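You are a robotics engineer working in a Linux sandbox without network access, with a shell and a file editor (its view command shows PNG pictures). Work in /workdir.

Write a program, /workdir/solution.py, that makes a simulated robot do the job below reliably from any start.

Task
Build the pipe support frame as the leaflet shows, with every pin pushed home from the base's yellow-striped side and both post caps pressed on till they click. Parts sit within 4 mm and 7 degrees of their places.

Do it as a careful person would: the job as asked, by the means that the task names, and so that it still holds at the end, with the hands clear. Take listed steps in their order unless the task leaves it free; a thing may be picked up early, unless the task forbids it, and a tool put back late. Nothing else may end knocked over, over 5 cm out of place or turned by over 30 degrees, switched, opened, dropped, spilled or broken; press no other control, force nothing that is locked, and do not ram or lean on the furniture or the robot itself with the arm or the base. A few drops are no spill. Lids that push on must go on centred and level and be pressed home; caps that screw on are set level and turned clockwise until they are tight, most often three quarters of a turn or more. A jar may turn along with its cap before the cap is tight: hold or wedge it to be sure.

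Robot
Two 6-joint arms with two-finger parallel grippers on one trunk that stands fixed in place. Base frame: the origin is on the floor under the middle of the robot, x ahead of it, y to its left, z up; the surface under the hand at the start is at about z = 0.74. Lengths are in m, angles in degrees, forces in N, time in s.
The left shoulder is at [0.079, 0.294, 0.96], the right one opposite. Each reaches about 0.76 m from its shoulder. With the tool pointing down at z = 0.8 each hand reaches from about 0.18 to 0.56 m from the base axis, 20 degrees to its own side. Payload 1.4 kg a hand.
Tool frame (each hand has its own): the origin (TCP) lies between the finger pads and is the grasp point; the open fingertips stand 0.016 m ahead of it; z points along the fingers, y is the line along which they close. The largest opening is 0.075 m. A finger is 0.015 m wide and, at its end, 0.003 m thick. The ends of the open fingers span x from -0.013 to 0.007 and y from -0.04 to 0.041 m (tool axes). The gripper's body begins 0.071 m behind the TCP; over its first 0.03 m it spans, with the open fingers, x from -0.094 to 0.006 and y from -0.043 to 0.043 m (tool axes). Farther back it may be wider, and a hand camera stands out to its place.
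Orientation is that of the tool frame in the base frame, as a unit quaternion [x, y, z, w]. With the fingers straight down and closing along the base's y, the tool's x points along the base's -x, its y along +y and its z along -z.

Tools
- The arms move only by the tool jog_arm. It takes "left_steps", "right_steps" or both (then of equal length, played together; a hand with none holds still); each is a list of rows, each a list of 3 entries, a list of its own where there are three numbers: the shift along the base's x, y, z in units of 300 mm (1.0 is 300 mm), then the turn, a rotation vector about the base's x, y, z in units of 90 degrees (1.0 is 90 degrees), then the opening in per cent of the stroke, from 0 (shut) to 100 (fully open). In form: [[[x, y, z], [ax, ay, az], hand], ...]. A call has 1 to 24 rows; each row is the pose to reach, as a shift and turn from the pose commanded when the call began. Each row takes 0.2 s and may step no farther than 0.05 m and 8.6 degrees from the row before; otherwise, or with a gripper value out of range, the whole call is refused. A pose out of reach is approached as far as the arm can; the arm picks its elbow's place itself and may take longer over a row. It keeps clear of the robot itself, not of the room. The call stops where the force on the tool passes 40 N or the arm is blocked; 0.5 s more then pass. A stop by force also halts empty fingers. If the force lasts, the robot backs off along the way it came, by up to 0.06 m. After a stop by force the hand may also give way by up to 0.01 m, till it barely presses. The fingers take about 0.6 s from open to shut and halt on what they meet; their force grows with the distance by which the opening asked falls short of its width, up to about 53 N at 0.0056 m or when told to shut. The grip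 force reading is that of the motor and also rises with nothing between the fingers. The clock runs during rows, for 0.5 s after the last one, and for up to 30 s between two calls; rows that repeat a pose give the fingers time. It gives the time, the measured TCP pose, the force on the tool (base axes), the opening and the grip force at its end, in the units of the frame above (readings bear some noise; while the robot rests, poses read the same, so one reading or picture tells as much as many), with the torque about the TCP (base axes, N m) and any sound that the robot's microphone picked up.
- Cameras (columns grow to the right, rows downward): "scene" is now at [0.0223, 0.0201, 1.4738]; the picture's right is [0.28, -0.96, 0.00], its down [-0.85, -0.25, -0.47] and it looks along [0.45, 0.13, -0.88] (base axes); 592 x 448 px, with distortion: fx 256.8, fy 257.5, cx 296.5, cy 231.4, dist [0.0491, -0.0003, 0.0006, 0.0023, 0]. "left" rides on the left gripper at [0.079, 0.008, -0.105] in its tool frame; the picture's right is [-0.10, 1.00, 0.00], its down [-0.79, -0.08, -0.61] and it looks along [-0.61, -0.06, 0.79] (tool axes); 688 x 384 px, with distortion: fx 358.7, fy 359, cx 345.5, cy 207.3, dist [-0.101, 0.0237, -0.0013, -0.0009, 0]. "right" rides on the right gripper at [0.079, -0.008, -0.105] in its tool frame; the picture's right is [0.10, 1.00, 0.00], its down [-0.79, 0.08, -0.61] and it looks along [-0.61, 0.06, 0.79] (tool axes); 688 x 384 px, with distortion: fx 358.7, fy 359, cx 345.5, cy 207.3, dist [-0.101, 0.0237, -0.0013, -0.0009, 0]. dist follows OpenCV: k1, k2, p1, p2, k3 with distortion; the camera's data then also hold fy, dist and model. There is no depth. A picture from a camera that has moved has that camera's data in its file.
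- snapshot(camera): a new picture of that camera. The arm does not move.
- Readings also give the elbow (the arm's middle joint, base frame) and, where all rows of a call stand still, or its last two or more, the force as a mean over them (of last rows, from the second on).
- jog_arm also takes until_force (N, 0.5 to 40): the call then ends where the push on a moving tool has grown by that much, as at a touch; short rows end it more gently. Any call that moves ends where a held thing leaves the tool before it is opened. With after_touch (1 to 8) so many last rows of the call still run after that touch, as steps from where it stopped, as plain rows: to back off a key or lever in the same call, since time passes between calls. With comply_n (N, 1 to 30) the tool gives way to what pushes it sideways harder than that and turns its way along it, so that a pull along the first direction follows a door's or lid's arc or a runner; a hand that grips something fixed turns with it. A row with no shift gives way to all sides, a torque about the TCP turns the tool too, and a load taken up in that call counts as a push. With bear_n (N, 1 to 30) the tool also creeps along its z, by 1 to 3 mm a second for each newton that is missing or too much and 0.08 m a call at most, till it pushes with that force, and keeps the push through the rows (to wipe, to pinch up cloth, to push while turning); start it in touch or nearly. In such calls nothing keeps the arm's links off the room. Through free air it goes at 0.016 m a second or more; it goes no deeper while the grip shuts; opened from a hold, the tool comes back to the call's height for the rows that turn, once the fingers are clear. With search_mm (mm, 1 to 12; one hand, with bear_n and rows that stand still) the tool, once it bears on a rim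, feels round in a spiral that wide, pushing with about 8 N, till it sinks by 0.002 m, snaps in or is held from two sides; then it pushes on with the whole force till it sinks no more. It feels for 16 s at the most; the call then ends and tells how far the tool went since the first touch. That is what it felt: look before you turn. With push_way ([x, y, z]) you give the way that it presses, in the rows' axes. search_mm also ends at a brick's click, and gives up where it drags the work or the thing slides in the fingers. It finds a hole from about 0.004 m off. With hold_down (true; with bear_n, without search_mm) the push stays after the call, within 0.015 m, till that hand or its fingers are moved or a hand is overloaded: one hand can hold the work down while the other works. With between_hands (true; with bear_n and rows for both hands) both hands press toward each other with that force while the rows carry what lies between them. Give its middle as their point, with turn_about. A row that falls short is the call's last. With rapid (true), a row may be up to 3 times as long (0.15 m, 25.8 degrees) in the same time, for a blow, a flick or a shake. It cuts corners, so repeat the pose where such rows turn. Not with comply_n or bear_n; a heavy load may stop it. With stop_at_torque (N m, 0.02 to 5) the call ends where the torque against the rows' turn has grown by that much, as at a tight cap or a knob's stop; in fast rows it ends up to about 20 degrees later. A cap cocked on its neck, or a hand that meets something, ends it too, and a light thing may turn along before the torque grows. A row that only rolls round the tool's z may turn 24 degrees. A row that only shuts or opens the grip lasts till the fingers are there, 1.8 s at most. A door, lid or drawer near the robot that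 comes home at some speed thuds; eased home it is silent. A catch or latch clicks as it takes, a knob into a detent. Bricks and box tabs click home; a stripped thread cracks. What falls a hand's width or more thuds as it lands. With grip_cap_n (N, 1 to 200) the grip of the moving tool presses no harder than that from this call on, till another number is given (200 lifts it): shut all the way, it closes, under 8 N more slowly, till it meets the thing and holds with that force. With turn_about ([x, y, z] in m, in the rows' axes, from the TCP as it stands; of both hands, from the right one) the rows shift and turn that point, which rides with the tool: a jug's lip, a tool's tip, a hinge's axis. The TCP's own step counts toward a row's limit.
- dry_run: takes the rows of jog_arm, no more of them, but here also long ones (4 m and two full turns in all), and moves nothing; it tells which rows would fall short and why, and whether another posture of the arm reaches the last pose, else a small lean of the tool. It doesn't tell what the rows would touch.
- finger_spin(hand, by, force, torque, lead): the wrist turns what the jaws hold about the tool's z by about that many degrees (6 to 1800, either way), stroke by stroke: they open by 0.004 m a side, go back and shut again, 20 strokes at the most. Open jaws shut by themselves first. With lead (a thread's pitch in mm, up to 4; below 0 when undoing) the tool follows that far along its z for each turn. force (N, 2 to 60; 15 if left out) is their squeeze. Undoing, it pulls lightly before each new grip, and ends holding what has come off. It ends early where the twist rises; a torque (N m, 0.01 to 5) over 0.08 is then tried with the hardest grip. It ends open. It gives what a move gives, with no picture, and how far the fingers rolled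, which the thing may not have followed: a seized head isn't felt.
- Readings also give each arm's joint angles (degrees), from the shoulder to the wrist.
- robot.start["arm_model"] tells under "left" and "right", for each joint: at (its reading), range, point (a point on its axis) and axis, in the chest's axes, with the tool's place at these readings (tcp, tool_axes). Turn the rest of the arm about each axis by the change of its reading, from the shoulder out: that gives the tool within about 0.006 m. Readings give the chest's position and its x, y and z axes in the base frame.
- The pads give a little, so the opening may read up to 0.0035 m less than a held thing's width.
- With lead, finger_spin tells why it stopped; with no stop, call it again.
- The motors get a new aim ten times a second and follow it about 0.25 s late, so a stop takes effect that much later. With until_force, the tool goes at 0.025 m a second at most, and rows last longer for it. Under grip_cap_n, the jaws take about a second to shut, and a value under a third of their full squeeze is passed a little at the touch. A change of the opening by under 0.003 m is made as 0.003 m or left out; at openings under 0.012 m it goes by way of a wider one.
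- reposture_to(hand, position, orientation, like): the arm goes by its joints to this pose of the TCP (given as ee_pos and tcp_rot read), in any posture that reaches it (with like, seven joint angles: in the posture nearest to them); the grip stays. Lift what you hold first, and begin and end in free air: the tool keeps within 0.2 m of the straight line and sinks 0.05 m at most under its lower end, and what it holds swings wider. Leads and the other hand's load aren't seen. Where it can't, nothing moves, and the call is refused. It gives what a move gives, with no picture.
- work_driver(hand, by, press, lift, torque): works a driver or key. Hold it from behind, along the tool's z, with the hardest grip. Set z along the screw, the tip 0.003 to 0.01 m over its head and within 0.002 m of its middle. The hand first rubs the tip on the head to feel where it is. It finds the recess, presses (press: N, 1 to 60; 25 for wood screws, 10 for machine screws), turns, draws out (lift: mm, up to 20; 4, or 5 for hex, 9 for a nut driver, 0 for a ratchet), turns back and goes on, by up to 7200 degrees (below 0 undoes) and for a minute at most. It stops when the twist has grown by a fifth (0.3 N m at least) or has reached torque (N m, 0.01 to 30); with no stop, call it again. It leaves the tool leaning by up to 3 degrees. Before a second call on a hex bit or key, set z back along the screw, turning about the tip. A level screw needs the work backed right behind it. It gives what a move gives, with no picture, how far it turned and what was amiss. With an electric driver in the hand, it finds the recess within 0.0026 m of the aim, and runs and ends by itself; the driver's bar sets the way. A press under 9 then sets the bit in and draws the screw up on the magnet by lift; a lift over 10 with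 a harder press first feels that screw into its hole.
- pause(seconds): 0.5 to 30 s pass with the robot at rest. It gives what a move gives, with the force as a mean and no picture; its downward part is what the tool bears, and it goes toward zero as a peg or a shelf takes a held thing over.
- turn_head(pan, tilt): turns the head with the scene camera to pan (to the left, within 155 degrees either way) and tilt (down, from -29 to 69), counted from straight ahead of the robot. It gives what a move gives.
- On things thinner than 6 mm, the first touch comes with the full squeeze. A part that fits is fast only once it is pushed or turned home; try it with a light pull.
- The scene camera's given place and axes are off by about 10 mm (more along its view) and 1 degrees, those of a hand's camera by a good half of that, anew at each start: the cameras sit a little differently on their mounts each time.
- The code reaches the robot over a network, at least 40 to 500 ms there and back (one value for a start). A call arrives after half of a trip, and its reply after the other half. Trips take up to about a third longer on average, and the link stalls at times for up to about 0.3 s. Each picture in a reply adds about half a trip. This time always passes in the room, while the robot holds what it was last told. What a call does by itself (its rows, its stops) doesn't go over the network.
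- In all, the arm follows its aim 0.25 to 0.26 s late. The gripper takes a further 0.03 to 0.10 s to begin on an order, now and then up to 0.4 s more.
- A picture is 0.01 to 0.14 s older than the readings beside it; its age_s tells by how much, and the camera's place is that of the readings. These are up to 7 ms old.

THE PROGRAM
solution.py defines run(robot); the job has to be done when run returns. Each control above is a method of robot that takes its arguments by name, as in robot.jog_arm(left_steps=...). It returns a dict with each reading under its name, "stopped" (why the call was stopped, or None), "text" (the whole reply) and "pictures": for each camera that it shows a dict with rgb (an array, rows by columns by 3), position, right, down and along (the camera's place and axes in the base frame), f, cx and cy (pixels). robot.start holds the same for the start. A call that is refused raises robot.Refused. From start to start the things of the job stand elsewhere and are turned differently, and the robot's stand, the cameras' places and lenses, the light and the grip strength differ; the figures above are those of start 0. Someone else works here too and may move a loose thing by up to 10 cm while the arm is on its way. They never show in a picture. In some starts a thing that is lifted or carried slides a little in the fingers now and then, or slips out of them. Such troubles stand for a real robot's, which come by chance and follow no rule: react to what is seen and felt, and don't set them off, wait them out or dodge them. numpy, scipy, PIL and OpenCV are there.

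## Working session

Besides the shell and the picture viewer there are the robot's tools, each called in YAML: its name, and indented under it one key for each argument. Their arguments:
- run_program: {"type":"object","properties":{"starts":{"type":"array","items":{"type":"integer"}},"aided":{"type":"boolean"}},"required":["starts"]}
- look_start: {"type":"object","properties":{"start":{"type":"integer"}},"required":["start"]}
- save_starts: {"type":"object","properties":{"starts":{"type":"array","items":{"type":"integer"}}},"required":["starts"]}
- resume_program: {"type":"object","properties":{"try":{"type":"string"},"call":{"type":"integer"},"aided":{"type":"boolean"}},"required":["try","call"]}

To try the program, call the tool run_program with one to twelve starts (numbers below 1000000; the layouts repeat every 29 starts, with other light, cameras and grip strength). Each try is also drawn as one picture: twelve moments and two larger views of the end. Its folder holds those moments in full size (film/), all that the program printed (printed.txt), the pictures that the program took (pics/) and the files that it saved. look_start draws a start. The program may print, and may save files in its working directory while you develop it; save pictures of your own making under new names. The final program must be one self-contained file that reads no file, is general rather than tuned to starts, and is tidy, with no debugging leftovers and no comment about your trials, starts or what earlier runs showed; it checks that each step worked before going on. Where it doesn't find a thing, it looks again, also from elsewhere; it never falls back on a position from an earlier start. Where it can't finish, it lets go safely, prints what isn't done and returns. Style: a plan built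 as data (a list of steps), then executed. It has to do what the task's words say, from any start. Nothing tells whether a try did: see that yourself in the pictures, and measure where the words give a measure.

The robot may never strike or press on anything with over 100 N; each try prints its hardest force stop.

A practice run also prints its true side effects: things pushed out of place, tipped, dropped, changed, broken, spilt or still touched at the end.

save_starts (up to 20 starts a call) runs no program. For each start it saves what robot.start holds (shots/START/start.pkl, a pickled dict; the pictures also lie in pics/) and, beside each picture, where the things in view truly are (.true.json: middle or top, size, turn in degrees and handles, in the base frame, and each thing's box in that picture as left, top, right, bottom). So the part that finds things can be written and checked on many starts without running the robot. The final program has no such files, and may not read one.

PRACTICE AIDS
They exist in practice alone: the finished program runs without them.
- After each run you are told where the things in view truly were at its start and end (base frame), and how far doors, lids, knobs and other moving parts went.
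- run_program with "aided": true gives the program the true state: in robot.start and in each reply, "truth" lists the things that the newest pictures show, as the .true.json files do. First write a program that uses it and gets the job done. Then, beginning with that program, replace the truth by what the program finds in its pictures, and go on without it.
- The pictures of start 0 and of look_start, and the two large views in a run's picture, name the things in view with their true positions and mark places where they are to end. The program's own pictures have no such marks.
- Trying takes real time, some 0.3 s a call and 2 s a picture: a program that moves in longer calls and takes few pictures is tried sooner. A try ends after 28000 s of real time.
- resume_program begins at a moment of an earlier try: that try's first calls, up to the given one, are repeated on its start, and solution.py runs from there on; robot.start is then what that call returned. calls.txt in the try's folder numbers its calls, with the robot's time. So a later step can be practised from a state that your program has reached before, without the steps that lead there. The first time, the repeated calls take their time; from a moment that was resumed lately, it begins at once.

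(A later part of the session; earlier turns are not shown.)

```bash
cd /workdir; cat src/70_handle*
```

```text
# ---------------------------------------------------------------- taking parts up and putting them down

ON_TABLE = spread((1, 1, 0.2), (0.05, 0.05, 1))
NUDGED = spread((25, 25, 0.3), (0.05, 0.05, 12))
GRIPPED = spread((1, 0.4, 1), (0.6, 1.2, 0.6))
CANTED = spread((2, 1, 2), (4, 2.4, 3))
SLID = spread((5, 0.5, 5), (1, 7, 1))
LIFTS = np.array([shift(z=z) for z in (0.02, 0.012, 0.005)])
HANDY = 0.42
LAST_STRETCH = 8 * MM
JOLTS = np.array([pose(np.array((x, y, 0)) * MM, EZ * turn * DEG) for x, y, turn in
                  ((0, 0, 0), (6, 0, 3), (-6, 0, -3), (0, 6, -3), (0, -6, 3))])
SHOVE = 0.036
SHOVE_WAYS = np.array(turns_about(EZ, 16))[:, :3, 0]
SHOVE_TOOLS = np.array([tool_turn(yaw, lean) @ pose(-FINGERTIP)
                        for yaw in range(-150, 181, 30) for lean in (-20, 0, 25, 50)])


@dataclass
class Grasp:
    """A way to take a part: the indices are those of pick_costs."""
    cost: float
    arm: Arm
    part: Thing
    cants: np.ndarray
    hold: int
    twin: int
    cant: int
    way: int


def carrying_cants(part):
    return LEVEL if part.kind == "pin" else CANTS


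def drags(place):
    """Short shifts that bring a part nearer to where the hands work best, the most telling first."""
    way = np.sign(HANDY - place[0, 3])
    return np.array([shift(way * length * np.cos(turn * DEG), length * np.sin(turn * DEG))
                     for length in (0.036, 0.026, 0.016) for turn in (0, -40, 40)])


class Handler:
    """Handles loose parts. While it is `tight` it makes do with less leeway round the hands."""

    def __init__(self, bench):
        self.bench, self.belief = bench, bench.belief
        self.work_area, self.tight = [], False

    def picks(self, arm, part, place, chosen, cants, but=()):
        """pick_costs for a part, were it at place and some things not there. Holds that have failed cost more."""
        obstacles = self.bench.obstacles(arm, [part, *but], [(place, part.shape.bulk)], arms=False)
        grips = GRIPS[part.kind]
        costs = pick_costs(arm, grips, place, obstacles, chosen, cants, MM if self.tight else LEEWAY)
        tools = grips.twins @ grips.holds[:, None]
        for tool in (tool for hand, tool in part.tried if hand is arm):
            costs += 2 * np.exp(-(((tools - tool) * [2, 2, 2, 40]) ** 2).sum(axis=(2, 3)))[..., None, None]
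        return costs

    def choose(self, part, later=None, place=None, but=(), cants=LEVEL):
        """The cheapest grasp of a part, given what each arm's holds cost later on, or None."""
        grasps, own = [], GRIPS[part.kind].costs
        place = self.bench.place(part) if place is None else place
        for arm, costs in (later or dict.fromkeys(self.bench.arms, 0 * own)).items():
            if np.isfinite(costs).any():
                total = self.picks(arm, part, place, np.isfinite(costs), cants, but)
                total += (costs + own)[:, None, None, None]
                grasps.append(Grasp(total.min(), arm, part, cants, *np.unravel_index(total.argmin(), total.shape)))
        return min((grasp for grasp in grasps if np.isfinite(grasp.cost)), key=lambda grasp: grasp.cost, default=None)

    def approach(self, grasp):
        """The tool's poses from the grasp outwards."""
        grips = GRIPS[grasp.part.kind]
        sweeps = pick_sweeps(self.bench.place(grasp.part), grips.holds[[grasp.hold]], grips.twins, grasp.cants)
        return sweeps[0, grasp.twin, grasp.cant, grasp.way]

    def is_upright_cap(self, part):
        return part.kind == "cap" and self.bench.place(part)[2, 2] > 0.9

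    def suppose_upturned(self, cap):
        place = self.bench.place(cap) @ RESTS["cap"][1]
        self.bench.put(cap, None, place, in_axes(place, 9 * ON_TABLE))

    def feel_top(self, grasp):
        """Pinches the top of a cap, which looks much the same either way up, to make sure that it is the wide head."""
        arm, tool, opening = grasp.arm, self.approach(grasp)[0], grasp.arm.opening
        top = apply(self.bench.place(grasp.part), CAP_HEIGHT * MM * EZ)
        arm.settle(shift(z=top[2] - 5 * MM - apply(tool, FINGER_END)[:, 2].min()) @ tool, 0.8)
        arm.set_grip(0, touching=True)
        width = arm.width
        arm.set_grip(opening, touching=True)
        if abs(width - PLUG_WIDTH) < 7.5:
            self.suppose_upturned(grasp.part)
            raise Setback("a cap stands on its head")

    def confirm(self, arm, part):
        """Measures a part that is about to be taken, and makes sure that it still lies as the grasp was planned."""
        before = self.bench.place(part)
        self.belief.loosen(part, in_axes(before, ON_TABLE))
        if not self.bench.look(arm, part, in_axes(before, NUDGED / (16 if part.kind == "pin" else 1))):
            if self.is_upright_cap(part):
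                self.suppose_upturned(part)
                if self.bench.look(arm, part, in_axes(before, NUDGED / 9)):
                    raise Setback("a cap stands on its head")
            part.credit = -1
            raise Setback(f"a {part.kind} isn't where it was")
        distance, angle = gap(before, self.bench.place(part))
        if distance > 0.01 or angle > 8:
            part.tried = []
            raise Setback(f"a {part.kind} has moved")

    def close_on(self, grasp):
        """Shuts the fingers on a part; gives by what step the pads are off their aim."""
        arm, part, grips = grasp.arm, grasp.part, GRIPS[grasp.part.kind]
        self.bench.other(arm).park()
        part.tried.append((arm, grips.twins[grasp.twin] @ grips.holds[grasp.hold]))
        roomy = arm.room(self.bench.obstacles(arm), arm.solve(self.approach(grasp)[3:]), STROKE)[0] > 8 * MM
        arm.reopen(STROKE if roomy else grips.widths[grasp.hold] + PLAY)
        arm.travel(self.approach(grasp)[3])
        self.confirm(arm, part)
        arm.opening = grips.widths[grasp.hold] + PLAY
        arm.glide(self.approach(grasp)[3])
        arm.glide(self.approach(grasp)[2])
        if self.bench.measure(self.bench.snap(arm), part) is False:
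            self.confirm(arm, part)
        arm.glide(self.approach(grasp)[1], 4)
        if self.is_upright_cap(part):
            self.feel_top(grasp)
        arm.settle(self.approach(grasp)[0], 0.8)
        off = step_between(self.approach(grasp)[0] @ pose(PAD), arm.tool @ pose(PAD))
        if np.linalg.norm(off[:3]) > 4 * MM:
            self.bench.bumped([arm])
            raise Setback(f"something keeps the fingers off a {part.kind}")
        arm.set_grip(0, touching=True)
        return off

    def take(self, grasp):
        """Grips a part and lifts it."""
        arm, part, grips = grasp.arm, grasp.part, GRIPS[grasp.part.kind]
        off = self.close_on(grasp)
        if abs(arm.width - grips.widths[grasp.hold]) > 5:
            raise Setback(f"the {part.kind} isn't between the fingers")
        hold = nudge(grips.holds[grasp.hold] @ pose(PAD), off * [1, 0, 1, 0, 1, 0]) @ pose(-PAD)
        self.lift(arm, part, hold, CANTED if grasp.cant else GRIPPED)
        part.tried.pop()

    def pluck(self, grasp):
        """Takes up a part by feel alone, with the fingers wide open."""
        arm = grasp.arm
        self.bench.other(arm).park()
        arm.reopen(STROKE)
        arm.travel(self.approach(grasp)[3])
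        arm.glide(self.approach(grasp)[0], 4)
        arm.set_grip(0, touching=True)
        self.lift(arm, grasp.part, GRIPS[grasp.part.kind].holds[grasp.hold], SLID)

    def lift(self, arm, part, hold, doubt):
        self.bench.put(part, arm, inverse(hold), spread(0, 0))
        self.loosen_load(arm, doubt)
        for lifted in LIFTS @ arm.tool:
            if joint_slack(arm.solve(lifted)) > 1:
                arm.glide(lifted, 5)
                break
        arm.withdraw()
        self.check_load(arm, [self.bench.snap(arm)])

    def about_pads(self, arm, cov):
        """A covariance of the load's pose in the fingers, given in tool axes about the pads, in the load's axes."""
        to_load = adjoint(inverse(self.belief.means[arm.load]) @ pose(PAD))
        return to_load @ cov @ to_load.T

    def loosen_load(self, arm, cov):
        self.belief.loosen(arm.load, self.about_pads(arm, cov))

    def check_load(self, arm, pictures):
        """Measures how the load sits in the fingers, where it may have slid; gives whether it sits as it did."""
        if arm.width < 8:
            raise Setback(f"the {arm.load.kind} has slipped out")
        self.loosen_load(arm, SLID / 400)
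        slid = self.bench.follow(pictures, arm.load, self.about_pads(arm, SLID))
        return any([self.bench.measure(picture, arm.load) for picture in pictures]) and not slid

    def elbow_room(self, part, places, avoid=()):
        """How far a part at some places would be from other things and boxes, the stand and the table's edges."""
        others = self.bench.bodies(thing for thing in self.bench.things if thing is not part)
        obstacles = Obstacles([(shift(0.03, 0, -0.05), ROOM[:1]), *self.bench.keep_out, *others, *avoid])
        corners = np.vstack([list(itertools.product(*limits)) for limits in part.shape.bulk])
        flat = places.reshape(-1, 4, 4)
        room = self.bench.table_room(apply(flat, corners)).min(axis=1) + 0.01
        room[room > 0] = np.minimum(room[room > 0], obstacles.room([(flat[room > 0], part.shape.skin, 0)]))
        return room.reshape(places.shape[:-2])

    def spots(self, part, rest, avoid):
        """Free places for a part to rest in, by spot and turn; the spots nearest to it come first."""
        here = self.bench.place(part)[:3, 3]
        grid = np.array([(x, y, TABLE) for x in np.arange(0.21, 0.64, 0.02) for y in np.arange(-0.6, 0.6, 0.02)])
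        grid = grid[np.argsort(np.linalg.norm(grid - here, axis=1))]
        places = shifts(grid)[:, None] @ np.array(turns_about(EZ, 8)) @ rest
        found, free = [], self.elbow_room(part, places, avoid) > 0.022
        for i in np.flatnonzero(free.any(axis=1)):
            if all(np.linalg.norm(grid[i] - grid[j]) > 0.055 or (free[i] & ~free[j]).any() for j in found):
                found.append(i)
        return [places[i][free[i]] for i in found]

    def set_down(self, arm, place):
        """Puts the load down on the table."""
        part = arm.load
        arm.travel(shift(z=HOVER + LAST_STRETCH) @ place @ inverse(self.belief.means[part]))
        self.check_load(arm, [self.bench.snap(arm)])
        goal = place @ inverse(self.belief.means[part])
        arm.glide(shift(z=LAST_STRETCH) @ goal)
        arm.probe(goal, -EZ, np.arange(4, -16, -2.5) * MM, [PAD])
        arm.set_grip(arm.width + 12)
        self.bench.put(part, None, place, in_axes(place, 4 * ON_TABLE))
        arm.withdraw()
        arm.reopen(STROKE)
        self.bench.look(arm, part, in_axes(place, NUDGED / 9))

    def move(self, part, rests, suits=None, avoid=()):
        """Moves a part to the nearest free place that suits(place); gives whether there is one that a hand can do."""
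        grips, here, cants = GRIPS[part.kind], self.bench.place(part), carrying_cants(part)
        picks = {arm: self.picks(arm, part, here, grips.every, cants).min(axis=(1, 2, 3)) + grips.costs
                 for arm in self.bench.arms}
        arms = sorted((arm for arm in picks if np.isfinite(picks[arm].min())), key=lambda arm: picks[arm].min())
        for rest, more, arm in itertools.product(rests, (self.work_area, []), arms):
            obstacles = self.bench.obstacles(arm, [part], arms=False)
            for places in self.spots(part, rest, [*avoid, *more])[:40]:
                later = put_costs(arm, grips, places, -EZ, LAST_STRETCH, obstacles, picks[arm] < picks[arm].min() + 5)
                totals = (later + picks[arm][:, None]).min(axis=0)
                for i in np.argsort(totals):
                    if np.isfinite(totals[i]) and (suits is None or suits(places[i])):
                        self.take(self.choose(part, {arm: later[:, i]}, cants=cants))
                        self.set_down(arm, places[i])
                        return True
        return False

    def drag_out(self, part):
        """Drags a part out of a spot where the jaws can't close squarely on it; gives whether a hand can."""
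        grasp = self.choose(part, cants=AWKWARD)
        if not grasp:
            return False
        arm, tools, opening = grasp.arm, self.approach(grasp), GRIPS[part.kind].widths[grasp.hold] + PLAY
        pads, steps = pose(apply(tools[0], PAD)), drags(self.bench.place(part))
        moves = steps @ pads @ spin(EZ, AWKWARD[grasp.cant, 1]) @ inverse(pads)
        obstacles = self.bench.obstacles(arm, [part], arms=False)
        free = obstacles.room([(shift(z=0.008) @ moves @ self.bench.place(part), part.shape.skin, 0)]) > 0.007
        free &= np.isfinite(arm.rate(steps[:, None] @ tools, obstacles, opening))
        if free.any():
            self.close_on(grasp)
            arm.glide(steps[free][0] @ arm.tool, 4, touching=True)
            arm.set_grip(opening)
            place = moves[free][0] @ self.bench.place(part)
            self.bench.put(part, None, place, in_axes(place, 9 * ON_TABLE))
            arm.withdraw()
            self.bench.look(arm, part, in_axes(place, NUDGED / 9))
        return free.any()

    def free(self, part):
        """Makes a part that no hand can take free to be taken; gives whether there was anything to do."""
        others = [other for other in self.bench.things if other.loose and other is not part]
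        place = self.bench.place(part)
        if self.choose(part, cants=carrying_cants(part)):
            return False
        grasp, room = self.choose(part, but=others, cants=carrying_cants(part)), []
        if not grasp:
            if self.drag_out(part):
                return True
            grasp, room = self.choose(part, but=others, cants=AWKWARD), [(drags(place)[0] @ place, part.shape.bulk)]
        room = room + grasp.arm.swept(self.approach(grasp)) if grasp else []
        in_the_way = [other for other in self.bench.loose_in(room) if other is not part]
        in_the_way.sort(key=lambda other: gap(self.bench.place(other), place)[0])
        return any(self.move(other, RESTS[other.kind][:2], avoid=room) for other in in_the_way)

    def shoves(self, part):
        """The ways to shove a part towards more room: each one's cost, its arm, and the tool's poses from its end back."""
        place = self.bench.place(part)
        middle, skin = apply(place, part.shape.bulk[0].mean(axis=1)), apply(place, part.shape.skin)
        top = min(skin[np.linalg.norm((skin - middle)[:, :2], axis=1) < 0.03, 2].max(), TABLE + 0.035)
        ahead = shifts(SHOVE * SHOVE_WAYS[:, None] * np.array([0, 0.5, 1, 2])[:, None]) @ place
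        rooms = self.elbow_room(part, ahead)
        merits = (rooms - 0.3 * np.abs(ahead[..., 0, 3] - HANDY)) @ [-3, 1, 1, 1]
        good = (merits > 5 * MM) & (rooms[:, 1:3].min(axis=1) > min(rooms[0, 0], 0) - 2 * MM)
        for way, merit, arm in ((*pair, arm) for pair in zip(SHOVE_WAYS[good], merits[good]) for arm in self.bench.arms):
            for behind, below in itertools.product((0.018, 0.024, 0.03, 0.038), (0.005, 0.012)):
                tools = pose((*(middle - behind * way)[:2], top - below)) @ SHOVE_TOOLS
                runs = ways_out(tools, 0.04)[:, 0]
                strokes = shifts(way * np.linspace(behind + SHOVE / 2, 0.01, 3)[:, None]) @ tools[:, None]
                costs = (arm.rate(runs, self.bench.obstacles(arm, arms=False), 0)
                         + arm.rate(strokes, self.bench.obstacles(arm, [part], arms=False), 0))
                best = costs.argmin()
                if np.isfinite(costs[best]):
                    yield costs[best] + 50 * (behind - merit - below), arm, strokes[best, 0], *runs[best, ::3]

    def shove_out(self, parts):
        """With the shut fingertips, shoves one of some parts out of a spot where no hand can take it."""
        for part in parts:
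            shoves = [] if self.choose(part) else self.shoves(part)
            if best := min(shoves, key=lambda shove: shove[0], default=None):
                _, arm, end, start, hover = best
                self.bench.other(arm).park()
                arm.reopen(0)
                arm.travel(hover)
                arm.retreat = hover
                arm.glide(start, 4)
                arm.glide(end, 4, touching=True)
                self.bench.put(part, None, pose(SHOVE * unit((end - start)[:3, 3])) @ self.bench.place(part), NUDGED)
                part.distrust()
                arm.retreat = end @ inverse(start) @ hover
                return

    def clear(self, bodies, but=()):
        """Moves the loose parts, but for some, out of some boxes."""
        for _ in range(12):
            in_the_way = [part for part in self.bench.loose_in(bodies) if part not in but]
            if not in_the_way:
                return
            in_the_way.sort(key=lambda part: -np.ptp(part.shape.skin, axis=0).max())
            if not any(self.move(part, RESTS[part.kind][:2], avoid=bodies) for part in in_the_way):
                if not any(self.free(part) for part in in_the_way):
                    break
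        self.shove_out(in_the_way)
        raise Setback(f"a {in_the_way[0].kind} can't be moved out of the way")

    def suits(self, part, later, place):
        """Whether a part that is put down at about place can be taken with a hold that will do later on."""
        middle = pose(place[:3, 3])
        return all(self.choose(part, later, jolted) for jolted in middle @ JOLTS @ inverse(middle) @ place)

    def righter_rests(self, part):
        """The ways to rest that are more upright than the way a part lies."""
        return [rest for rest in RESTS[part.kind] if rest[2, 2] > self.bench.place(part)[2, 2] + 0.5]

    def ready_to_right(self, part):
        """Moves a part to where a hand can take it so as to lay it more upright; gives whether it has."""
        grips = GRIPS[part.kind]
        places = [place for rest in self.righter_rests(part) for turned in self.spots(part, rest, [])[:40:6]
                  for place in turned]
        if not places:
            return False
        later = {arm: put_costs(arm, grips, np.array(places), -EZ, LAST_STRETCH,
                                self.bench.obstacles(arm, [part], arms=False), grips.every).min(axis=1)
                 for arm in self.bench.arms}
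        return self.move(part, RESTS[part.kind], partial(self.suits, part, later))

    def lay_anew(self, parts, later):
        """Makes a step to lay one of some parts so that a hold suits both there and later on; gives whether it has."""
        if not any(np.isfinite(costs).any() for costs in later.values()):
            return False
        remedies = (lambda part: self.move(part, RESTS[part.kind], partial(self.suits, part, later)),
                    lambda part: self.move(part, self.righter_rests(part)), self.ready_to_right, self.free)
        return any(remedy(part) for remedy in remedies for part in parts)

    def unload(self, arm):
        """Puts down what the hand holds, in any way that it can rest, or else tilted as it is."""
        part, hold = arm.load, inverse(self.belief.means[arm.load])
        obstacles, tilted = self.bench.obstacles(arm), pose(turn=self.bench.place(part)[:3, :3])
        rests = [*RESTS[part.kind], shift(z=-apply(tilted, part.shape.skin)[:, 2].min()) @ tilted]
        for rest, avoid, least in itertools.product(rests, (self.work_area, []), (LEEWAY, 0)):
            for places in self.spots(part, rest, avoid):
                places = (places[:, None] @ GRIPS[part.kind].twins).reshape(-1, 4, 4)
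                costs = arm.rate(put_sweeps(places, -EZ, LAST_STRETCH, hold[None])[0], obstacles, arm.width + 10, least)
                if np.isfinite(costs.min()):
                    return self.set_down(arm, places[costs.argmin()])
        raise Setback(f"no place to put the {part.kind} down")
```

```bash
cd /workdir; cat src/78_build* src/85_plan*
```

```text
# ---------------------------------------------------------------- building the frame

@dataclass
class Fitting:
    """How a kind of part goes into its place. Lengths are in mm."""
    noses: list         # the points that go in first
    sure: float         # the doubt about them that will do for a try
    pitch: float        # between the spots that are tried when they miss
    enough: float       # how far short of home the part may be let go
    home: float         # how far short of home it may seem to be
    seated: np.ndarray  # how it may lie in its place
    forces: tuple       # the presses (N) that are tried in turn to bring it home


FITTINGS = {
    "post": Fitting([(0, 0, 0)], 1.3, 4, 7, 2.5, spread((0.7, 0.7, 2), (0.8, 0.8, 1.5)), (4, 8)),
    "pin": Fitting([(PIN_TIP, 0, 0)], 0.8, 3, 12, 1.5, spread((3, 0.7, 0.7), (0.1, 1.5, 1.5)), (4, 8, 12)),
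    "bar": Fitting([(-POST_X, 0, 0), (POST_X, 0, 0)], 0.5, 1.5, 7, 2, spread((1, 1, 2), (2, 0.7, 0.5)), (4, 8)),
    "cradle": Fitting([(0, 0, 0)], 0.8, 3, 6, 2, spread((1.5, 1, 2), (2, 1, 2)), (4, 8)),
    "cap": Fitting([(0, 0, 0)], 0.6, 1.8, 5.5, 3, spread((1, 1, 2), (2, 2, 2)), (30, 34, 36)),
}
PERCHED = "cradle", "cap"
ASKEW = 7, 2.8, 6
SHOVED = spread((1.5, 1.5, 0.01), (0.01, 0.01, 0.7))
ROCKED = spread((0.2, 0.2, 0.01), (0.3, 0.3, 0.3))
SITES = [(x, y, skew) for x in (0.445, 0.46, 0.43)
         for y, skew in ((0.03, 8), (0, 8), (0.045, 0), (-0.03, 8), (0.02, 18))]
EASY = 20
AROUND = [radius * np.array([np.cos(a * DEG), np.sin(a * DEG)])
          for radius, first in ((1, 0), (1.75, 30)) for a in first + np.array([0, 180, 60, 240, 120, 300])]


class Builder(Handler):
    def __init__(self, bench, slots):
        super().__init__(bench)
        self.slots = slots

    @property
    def base(self):
        return self.bench.of_kind("base")[0]

    def goal(self, slot):
        """Where the slot truly is, going by the parts that lead to it."""
        place = slot.place
        leaders = [self.belief.means[leader.part] for leader in slot.led_by]
        if len(leaders) == 1:
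            place = leaders[0] @ inverse(slot.led_by[0].place) @ place
        elif leaders:
            left, right = (apply(leader, POST_LENGTH * MM * EZ) for leader in leaders)
            turn = np.arctan2(*(right - left)[1::-1])
            place = pose((*(left + right)[:2] / 2, place[2, 3]), EZ * turn)
        return self.bench.place(self.base) @ place

    def way(self, slot):
        return self.bench.place(self.base)[:3, :3] @ slot.way

    def leaders(self, slot):
        return [leader.part for leader in slot.led_by] or [self.base]

    def around(self, slot):
        return [self.base, *(leader.part for leader in slot.led_by)]

    # ------------------------------------------------------------ getting ready

    def ease(self, place):
        """What the hardest places would cost the hands with the base standing at place; inf if one is out of reach."""
        loose = [thing for thing in self.bench.things if thing.loose]
        arms, standing, total = self.bench.arms, [(place, self.base.shape.bulk)], 0
        if self.bench.gap_to_fixtures(self.base, place) < 0.01:
            return np.inf
        for slot in self.slots:
            goal, way, grips = place @ slot.place, place[:3, :3] @ slot.way, GRIPS[slot.kind]
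            if slot.kind != "cap" and np.isfinite(total):
                obstacles = self.bench.obstacles(but=[self.base, *loose], more=standing)
                total += min((put_costs(arm, grips, goal @ grips.twins, way, slot.travel, obstacles, grips.costs < 1.8)
                              + grips.costs[:, None]).min() for arm in arms)
            if slot.kind == "pin" and np.isfinite(total):
                pushes = PUSHES["pin"]
                goals = goal @ pushes.twins
                costs = (put_costs(arm, pushes, goals, way, 0.02, obstacles, pushes.every) for arm in arms)
                total += 0 if any(np.isfinite(cost).any() for cost in costs) else np.inf
            standing.append((goal, SHAPES[slot.kind].bulk))
        return total

    def choose_site(self):
        """The pose (x, y, yaw) in which the frame is best built: the base's own, if that will do."""
        place = self.bench.place(self.base)
        here = np.array([*place[:2, 3], heading(place)])
        if abs(wrap(here[2] + 90)) < 30 and self.ease(place) < EASY:
            return here
        middle = np.mean([self.bench.place(rack)[1, 3] for rack in self.bench.of_kind("rack")])
        side, rated = np.sign(middle), []
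        for x, y, skew in SITES:
            site = np.array([x, middle + side * y, -90 - side * skew])
            rated.append((self.ease(flat_pose(*site)), site))
            if rated[-1][0] < EASY:
                break
        cost, site = min(rated, key=lambda pair: pair[0])
        if np.isinf(cost):
            raise Setback("there is no room to build")
        return site

    def set_up_base(self):
        """Brings the base's striped side round to the robot, with free room about it."""
        if any(slot.part for slot in self.slots):
            return
        site = self.choose_site()
        mover, self.work_area = Mover(self.bench, self.base), [(flat_pose(*site), WORK_AREA)]
        if not mover.stands_at(site):
            hauls = mover.plan(site)
            self.clear(mover.swept(hauls))
            for haul in hauls:
                mover.haul(haul)
        if not mover.stands_at(site):
            raise Setback("the base hasn't reached its place")

    # ------------------------------------------------------------ bringing a part

    def costs_at(self, slot, but):
        """What each arm's holds cost if they are to bring a part into the slot, by hold and twin."""
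        grips, least = GRIPS[slot.kind], 0 if self.tight else LEEWAY
        return {arm: put_costs(arm, grips, self.goal(slot) @ grips.twins, self.way(slot), slot.travel,
                               self.bench.obstacles(arm, but, arms=False), grips.every, least)
                for arm in self.bench.arms}

    def best_grasp(self, slot, parts, costs, but=()):
        later = {arm: cost.min(axis=1) for arm, cost in costs.items()}
        grasps = filter(None, (self.choose(part, later, but=but) for part in parts))
        return min(grasps, key=lambda g: g.cost + 3 * gap(self.bench.place(g.part), self.goal(slot))[0], default=None)

    def room_for(self, slot, arm, hold, costs):
        """The boxes that the hand and its load pass through at the slot."""
        grips = GRIPS[slot.kind]
        goal = self.goal(slot) @ grips.twins[costs[arm][hold].argmin()]
        tools = put_sweeps(goal[None], self.way(slot), slot.travel, grips.holds[[hold]])[0, 0]
        return arm.swept(tools) + [(tool @ inverse(grips.holds[hold]), SHAPES[slot.kind].bulk) for tool in tools]

    def fetch(self, slot):
        """Takes up a part for the slot, making room or laying it anew if need be; gives the arm that holds it."""
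        self.tight = False
        for _ in range(6):
            parts = [part for part in self.bench.of_kind(slot.kind) if part.loose]
            if not parts:
                raise Setback(f"no {slot.kind} is to be seen")
            costs = self.costs_at(slot, parts)
            if grasp := self.best_grasp(slot, parts, costs):
                self.take(grasp)
                return grasp.arm
            others = [part for part in self.bench.things if part.loose and part.kind != slot.kind]
            ideal = self.costs_at(slot, parts + others)
            if grasp := self.best_grasp(slot, parts, ideal, others):
                room = self.room_for(slot, grasp.arm, grasp.hold, ideal) + grasp.arm.swept(self.approach(grasp))
                self.clear(room, parts)
            elif not self.lay_anew(parts, {arm: cost.min(axis=1) for arm, cost in ideal.items()}):
                if self.tight:
                    self.shove_out(parts)
                    break
                self.tight = True
        raise Setback(f"no {slot.kind} can be taken")

    def tool_for(self, arm, slot, twin, short):
        """The tool's pose with its load short of home by so many m."""
        return pose(-self.way(slot) * short) @ self.goal(slot) @ twin @ inverse(self.belief.means[arm.load])

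    def best_twin(self, arm, slot):
        twins, hold = GRIPS[slot.kind].twins, inverse(self.belief.means[arm.load])
        sweeps = put_sweeps(self.goal(slot) @ twins, self.way(slot), slot.travel, hold[None])[0]
        cost = arm.rate(sweeps, self.bench.obstacles(arm, arms=False), arm.width + 8, least=0)
        if np.isinf(cost.min()):
            raise Setback(f"the {slot.kind} sits badly in the fingers")
        return twins[(cost + 0.3 * np.abs(sweeps[:, 0, 2, 1])).argmin()]

    # ------------------------------------------------------------ putting it in

    def misfits(self, arm, slot):
        """For each nose of the load, the guess of how it stands to the nearest part that it is to meet."""
        found = []
        for nose in FITTINGS[slot.kind].noses:
            here = self.bench.guess(arm.load) @ pose(np.array(nose) * MM)
            leader = min(self.leaders(slot), key=lambda part: gap(self.bench.place(part), here.mean)[0])
            there = self.bench.guess(leader)
            found.append((there @ (inverse(there.mean) @ here.mean)).inverse() @ here)
        return found

    def doubts_at_mouth(self, arm, slot):
        across = np.eye(6)
        along = self.bench.place(arm.load)[:3, :3].T @ self.way(slot)
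        across[:3, :3] -= 0.7 * np.outer(along, along)
        return [size_of(across @ self.belief.doubt(guess) @ across.T) for guess in self.misfits(arm, slot)]

    def watch(self, eyes, arm, slot):
        """Looks at the load and the frame; gives whether the load sits as it did, and what was seen of the frame."""
        pictures = [self.bench.snap(eye) for eye in eyes]
        seen = {self.bench.measure(picture, thing) for picture in pictures for thing in self.around(slot)}
        return self.check_load(arm, pictures), seen

    def line_up(self, arm, slot, twin, wary):
        """Holds the load just before the slot's mouth, with the other hand's camera helping where need be."""
        helper, fitting = self.bench.other(arm), FITTINGS[slot.kind]
        steady_before, seen_before = self.watch([arm], arm, slot)
        arm.settle(self.tool_for(arm, slot, twin, slot.travel + 9 * MM), 1.5)
        steady, seen = self.watch([arm], arm, slot)
        steady, seen = steady and steady_before and not wary, seen | seen_before
        for _ in range(2):
            doubts = self.doubts_at_mouth(arm, slot)
            if max(doubts) < fitting.sure * MM and steady and True in seen:
                break
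            point = apply(self.bench.place(arm.load), np.array(fitting.noses[np.argmax(doubts)]) * MM)
            later = arm.bodies(arm.solve(self.tool_for(arm, slot, twin, 0)))
            view = self.bench.best_view(helper, point, [arm.load, *self.leaders(slot)], self.misfits(arm, slot), later)
            if view is None:
                break
            helper.reopen(STROKE)
            helper.travel(view)
            steady, more = self.watch([helper, arm], arm, slot)
            seen |= more
        if False in seen and True not in seen:
            self.base.credit = 0
            raise Setback("the frame isn't where it was")

    def feed(self, arm, slot):
        """Slides the load in, and tries a little aside or aslant where it is held up; gives how far short it stays."""
        fitting, way = FITTINGS[slot.kind], self.way(slot)
        twin = self.best_twin(arm, slot)
        arm.travel(self.tool_for(arm, slot, twin, slot.travel + HOVER))
        across = np.linalg.svd(way[None])[2][1:]
        mouth = slot.travel - np.arange(-0.5, 10, 2.5) * MM
        marks = np.r_[mouth[mouth > 0], beads(max(mouth[-1], 0), 0, 0.007)[1:], -np.arange(2, 8, 2) * MM]
        asides, slants, aside, slant = itertools.cycle(AROUND), itertools.cycle(AROUND), np.zeros(2), np.zeros(2)
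        for attempt in range(len(AROUND) + 2):
            self.line_up(arm, slot, twin, attempt > 0)
            noses = apply(self.belief.means[arm.load], np.array(fitting.noses) * MM)
            pivot = pose(apply(self.tool_for(arm, slot, twin, slot.travel), noses.mean(axis=0)))
            change = pivot @ pose(aside @ across * fitting.pitch * MM, slant @ across * 2.5 * DEG) @ inverse(pivot)
            goal, along = change @ self.tool_for(arm, slot, twin, 0), change[:3, :3] @ way
            arm.run_up(goal, along, slot.travel + 2.5 * MM)
            arm.retreat = pose(-along * (slot.travel + HOVER)) @ goal
            short = arm.probe(goal, along, marks, noses)
            if short < fitting.enough * MM:
                return short
            arm.back_out()
            self.loosen_load(arm, GRIPPED)
            for leader in slot.led_by:
                self.belief.loosen(leader.part, ROCKED)
            if attempt and short > slot.travel - 0.014:
                aside = next(asides)
            elif attempt:
                slant = next(slants)
        raise Setback(f"the {slot.kind} doesn't go in")

    def seat(self, slot, short):
        """Takes the slot's part to sit so far short of home, and the base to have been jarred a little."""
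        place = inverse(self.bench.place(self.base)) @ self.goal(slot)
        self.bench.put(slot.part, self.base, pose(-slot.way * max(short, 0)) @ place, FITTINGS[slot.kind].seated)
        self.belief.loosen(self.base, SHOVED)

    def mount(self, slot):
        """Fills a slot and makes sure that the part is home."""
        if not slot.part:
            arm = self.fetch(slot)
            self.bench.clicked = False
            short = self.feed(arm, slot)
            self.bench.other(arm).park()
            arm.set_grip(arm.width + 9)
            slot.part, arm.retreat = arm.load, None
            self.seat(slot, short)
            arm.withdraw()
        self.secure(slot)

    # ------------------------------------------------------------ making sure

    def inspect(self, slot, views):
        """Gives how far the part in a slot is short of home, aside (both in mm) and turned (degrees); None if unseen.

        It is looked at from elsewhere than some views, to which the new ones are added.
        """
        part, around = slot.part, self.around(slot)
        point = self.bench.place(part)[:3, 3] + (0.12 * EZ if slot.kind == "post" else 0)
        near, far = sorted(self.bench.arms, key=lambda arm: np.linalg.norm(arm.tool[:3, 3] - point))
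        for arm in (near, near, far):
            self.bench.other(arm).park()
            view = self.bench.best_view(arm, point, [part, *around], [self.belief[part]], unlike=views)
            if view is not None:
                views.append(view)
                arm.reopen(STROKE)
                arm.travel(view)
                if self.bench.look(arm, part, 6 * FITTINGS[slot.kind].seated, around):
                    off = step_between(self.goal(slot), self.bench.place(part))
                    way = slot.place[:3, :3].T @ slot.way
                    aside = np.linalg.norm(np.cross(off[:3], way))
                    return -off[:3] @ way / MM, aside / MM, np.linalg.norm(off[3:]) / DEG
        return None

    def examine(self, slot):
        """Inspects a part; gives how far it is short of home and turned. Two bad findings out of three give it up."""
        views, good, bad, expected = [], [], 0, self.belief.means[slot.part]
        while bad < 2:
            found = self.inspect(slot, views) or ((0, 0, 0) if self.clicked(slot) else None)
            if found and (slot.kind not in PERCHED or self.clicked(slot) or all(np.less(found, ASKEW))):
                good.append(found)
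                if len(good) > bad:
                    return np.mean(good, axis=0)[::2]
            else:
                bad += 1
            self.bench.put(slot.part, self.base, expected, FITTINGS[slot.kind].seated)
        self.vacate(slot)
        raise Setback(f"the {slot.name} doesn't sit in its place")

    def clicked(self, slot):
        return slot.kind == "cap" and self.bench.clicked

    def press(self, slot, force):
        """Pushes a part towards home with the fingertips, no harder than force."""
        part, pushes, way = slot.part, PUSHES[slot.kind], self.way(slot)
        place = self.bench.place(part)
        short = max((self.goal(slot) - place)[:3, 3] @ way, 0)
        homes = pose(way * short) @ place @ pushes.twins
        options = []
        for arm in self.bench.arms:
            obstacles = self.bench.obstacles(arm, [part], arms=False)
            costs = put_costs(arm, pushes, homes, way, short + 5 * MM, obstacles, pushes.every)
            costs += pushes.costs[:, None] + np.linalg.norm(arm.tool[:3, 3] - place[:3, 3])
            options.append((costs.min(), arm, *np.unravel_index(costs.argmin(), costs.shape)))
        cost, arm, hold, twin = min(options, key=lambda option: option[0])
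        if np.isinf(cost):
            raise Setback(f"no finger reaches the {slot.name}")
        goal = homes[twin] @ pushes.holds[hold]
        self.bench.other(arm).park()
        arm.reopen(pushes.widths[hold])
        arm.travel(pose(-way * (short + 5 * MM + HOVER)) @ goal)
        arm.retreat = arm.tool
        arm.run_up(goal, way, short + 5 * MM)
        short = arm.probe(goal, way, np.arange(short + 2 * MM, -0.012, -2.5 * MM), [FINGERTIP])
        touch = pose(-way * short) @ goal
        for push in np.arange(4, 1.8 * force, 4):
            felt = arm.push(arm.lean(touch, apply(touch, FINGERTIP), push * way), way)
            if self.bench.clicked or min(push, felt) >= force or gap(arm.tool, touch)[0] > (4 + 0.35 * push) * MM:
                break
        arm.swing(arm.solve(touch), touching=True, rows=3)
        arm.back_out()
        self.seat(slot, short)

    def vacate(self, slot):
        """Gives up the part in a slot. One that may still be perched there is felt for and taken off."""
        part, slot.part = slot.part, None
        self.bench.put(part, None, shift(z=5 * MM) @ self.goal(slot), spread(0, 0))
        grasp = slot.kind in PERCHED and self.choose(part)
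        if grasp:
            self.pluck(grasp)
        else:
            self.bench.lose(part)

    def secure(self, slot):
        """Inspects a part and presses it till it is home."""
        fitting = FITTINGS[slot.kind]
        for force in (*fitting.forces, None):
            short, turned = self.examine(slot)
            if short < (fitting.home if force else 3) and turned < 6 and (self.clicked(slot) or slot.kind != "cap"):
                return
            if force:
                self.press(slot, force)
        raise Setback(f"the {slot.name} isn't home")

    def let_go(self):
        """Frees both hands, puts down what they hold, and parks them."""
        for arm in self.bench.arms:
            if arm.load and arm.width < 8:
                self.bench.lose(arm.load)
            if not arm.load and arm.opening < arm.width:
                arm.set_grip(arm.width + 12)
            if arm.retreat is not None:
                arm.back_out()
        for arm in sorted(self.bench.arms, key=lambda arm: bool(arm.load)):
            if arm.load:
                self.unload(arm)
            if not arm.parked and arm.room(self.bench.obstacles(arm), arm.joints)[0] < 0.025:
                arm.withdraw()
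            arm.park()


# ---------------------------------------------------------------- the plan

@dataclass
class Step:
    name: str
    action: object
    recovery: tuple     # what is done before each new try
    tries: int = 8


def make_plan(builder, surveyor):
    afresh = builder.let_go, surveyor.look_round
    return [Step("find the parts", surveyor.first_look, ()),
            Step("calibrate the arms", surveyor.calibrate, (builder.let_go, surveyor.first_look)),
            Step("look at each part from close by", surveyor.look_closer, afresh),
            Step("set the base up with its striped side to the robot", builder.set_up_base, afresh),
            *(Step(f"fit the {slot.name}", partial(builder.mount, slot), (*afresh, builder.set_up_base))
              for slot in builder.slots),
            *(Step(f"check the {slot.name}", partial(builder.mount, slot), afresh)
              for kind in ("pin", "cradle") for slot in builder.slots if slot.kind == kind),
            Step("clear the hands", builder.let_go, ())]


def attempt(step, setbacks):
    """Carries a step out, starting afresh after each setback; gives whether it is done."""
    for count in range(step.tries):
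        try:
            for action in (*(step.recovery if count else ()), step.action):
                action()
            return True
        except setbacks as why:
            print(f"{step.name}: {why}")
    return False


def run(robot):
    bench = Bench(robot)
    plan, setbacks = make_plan(Builder(bench, leaflet_slots()), Surveyor(bench)), (Setback, robot.Refused)
    for index, step in enumerate(plan):
        if not attempt(step, setbacks):
            attempt(plan[-1], setbacks)
            print("Not done: " + "; ".join(step.name for step in plan[index:]))
            return
    print("The frame is built.")
```

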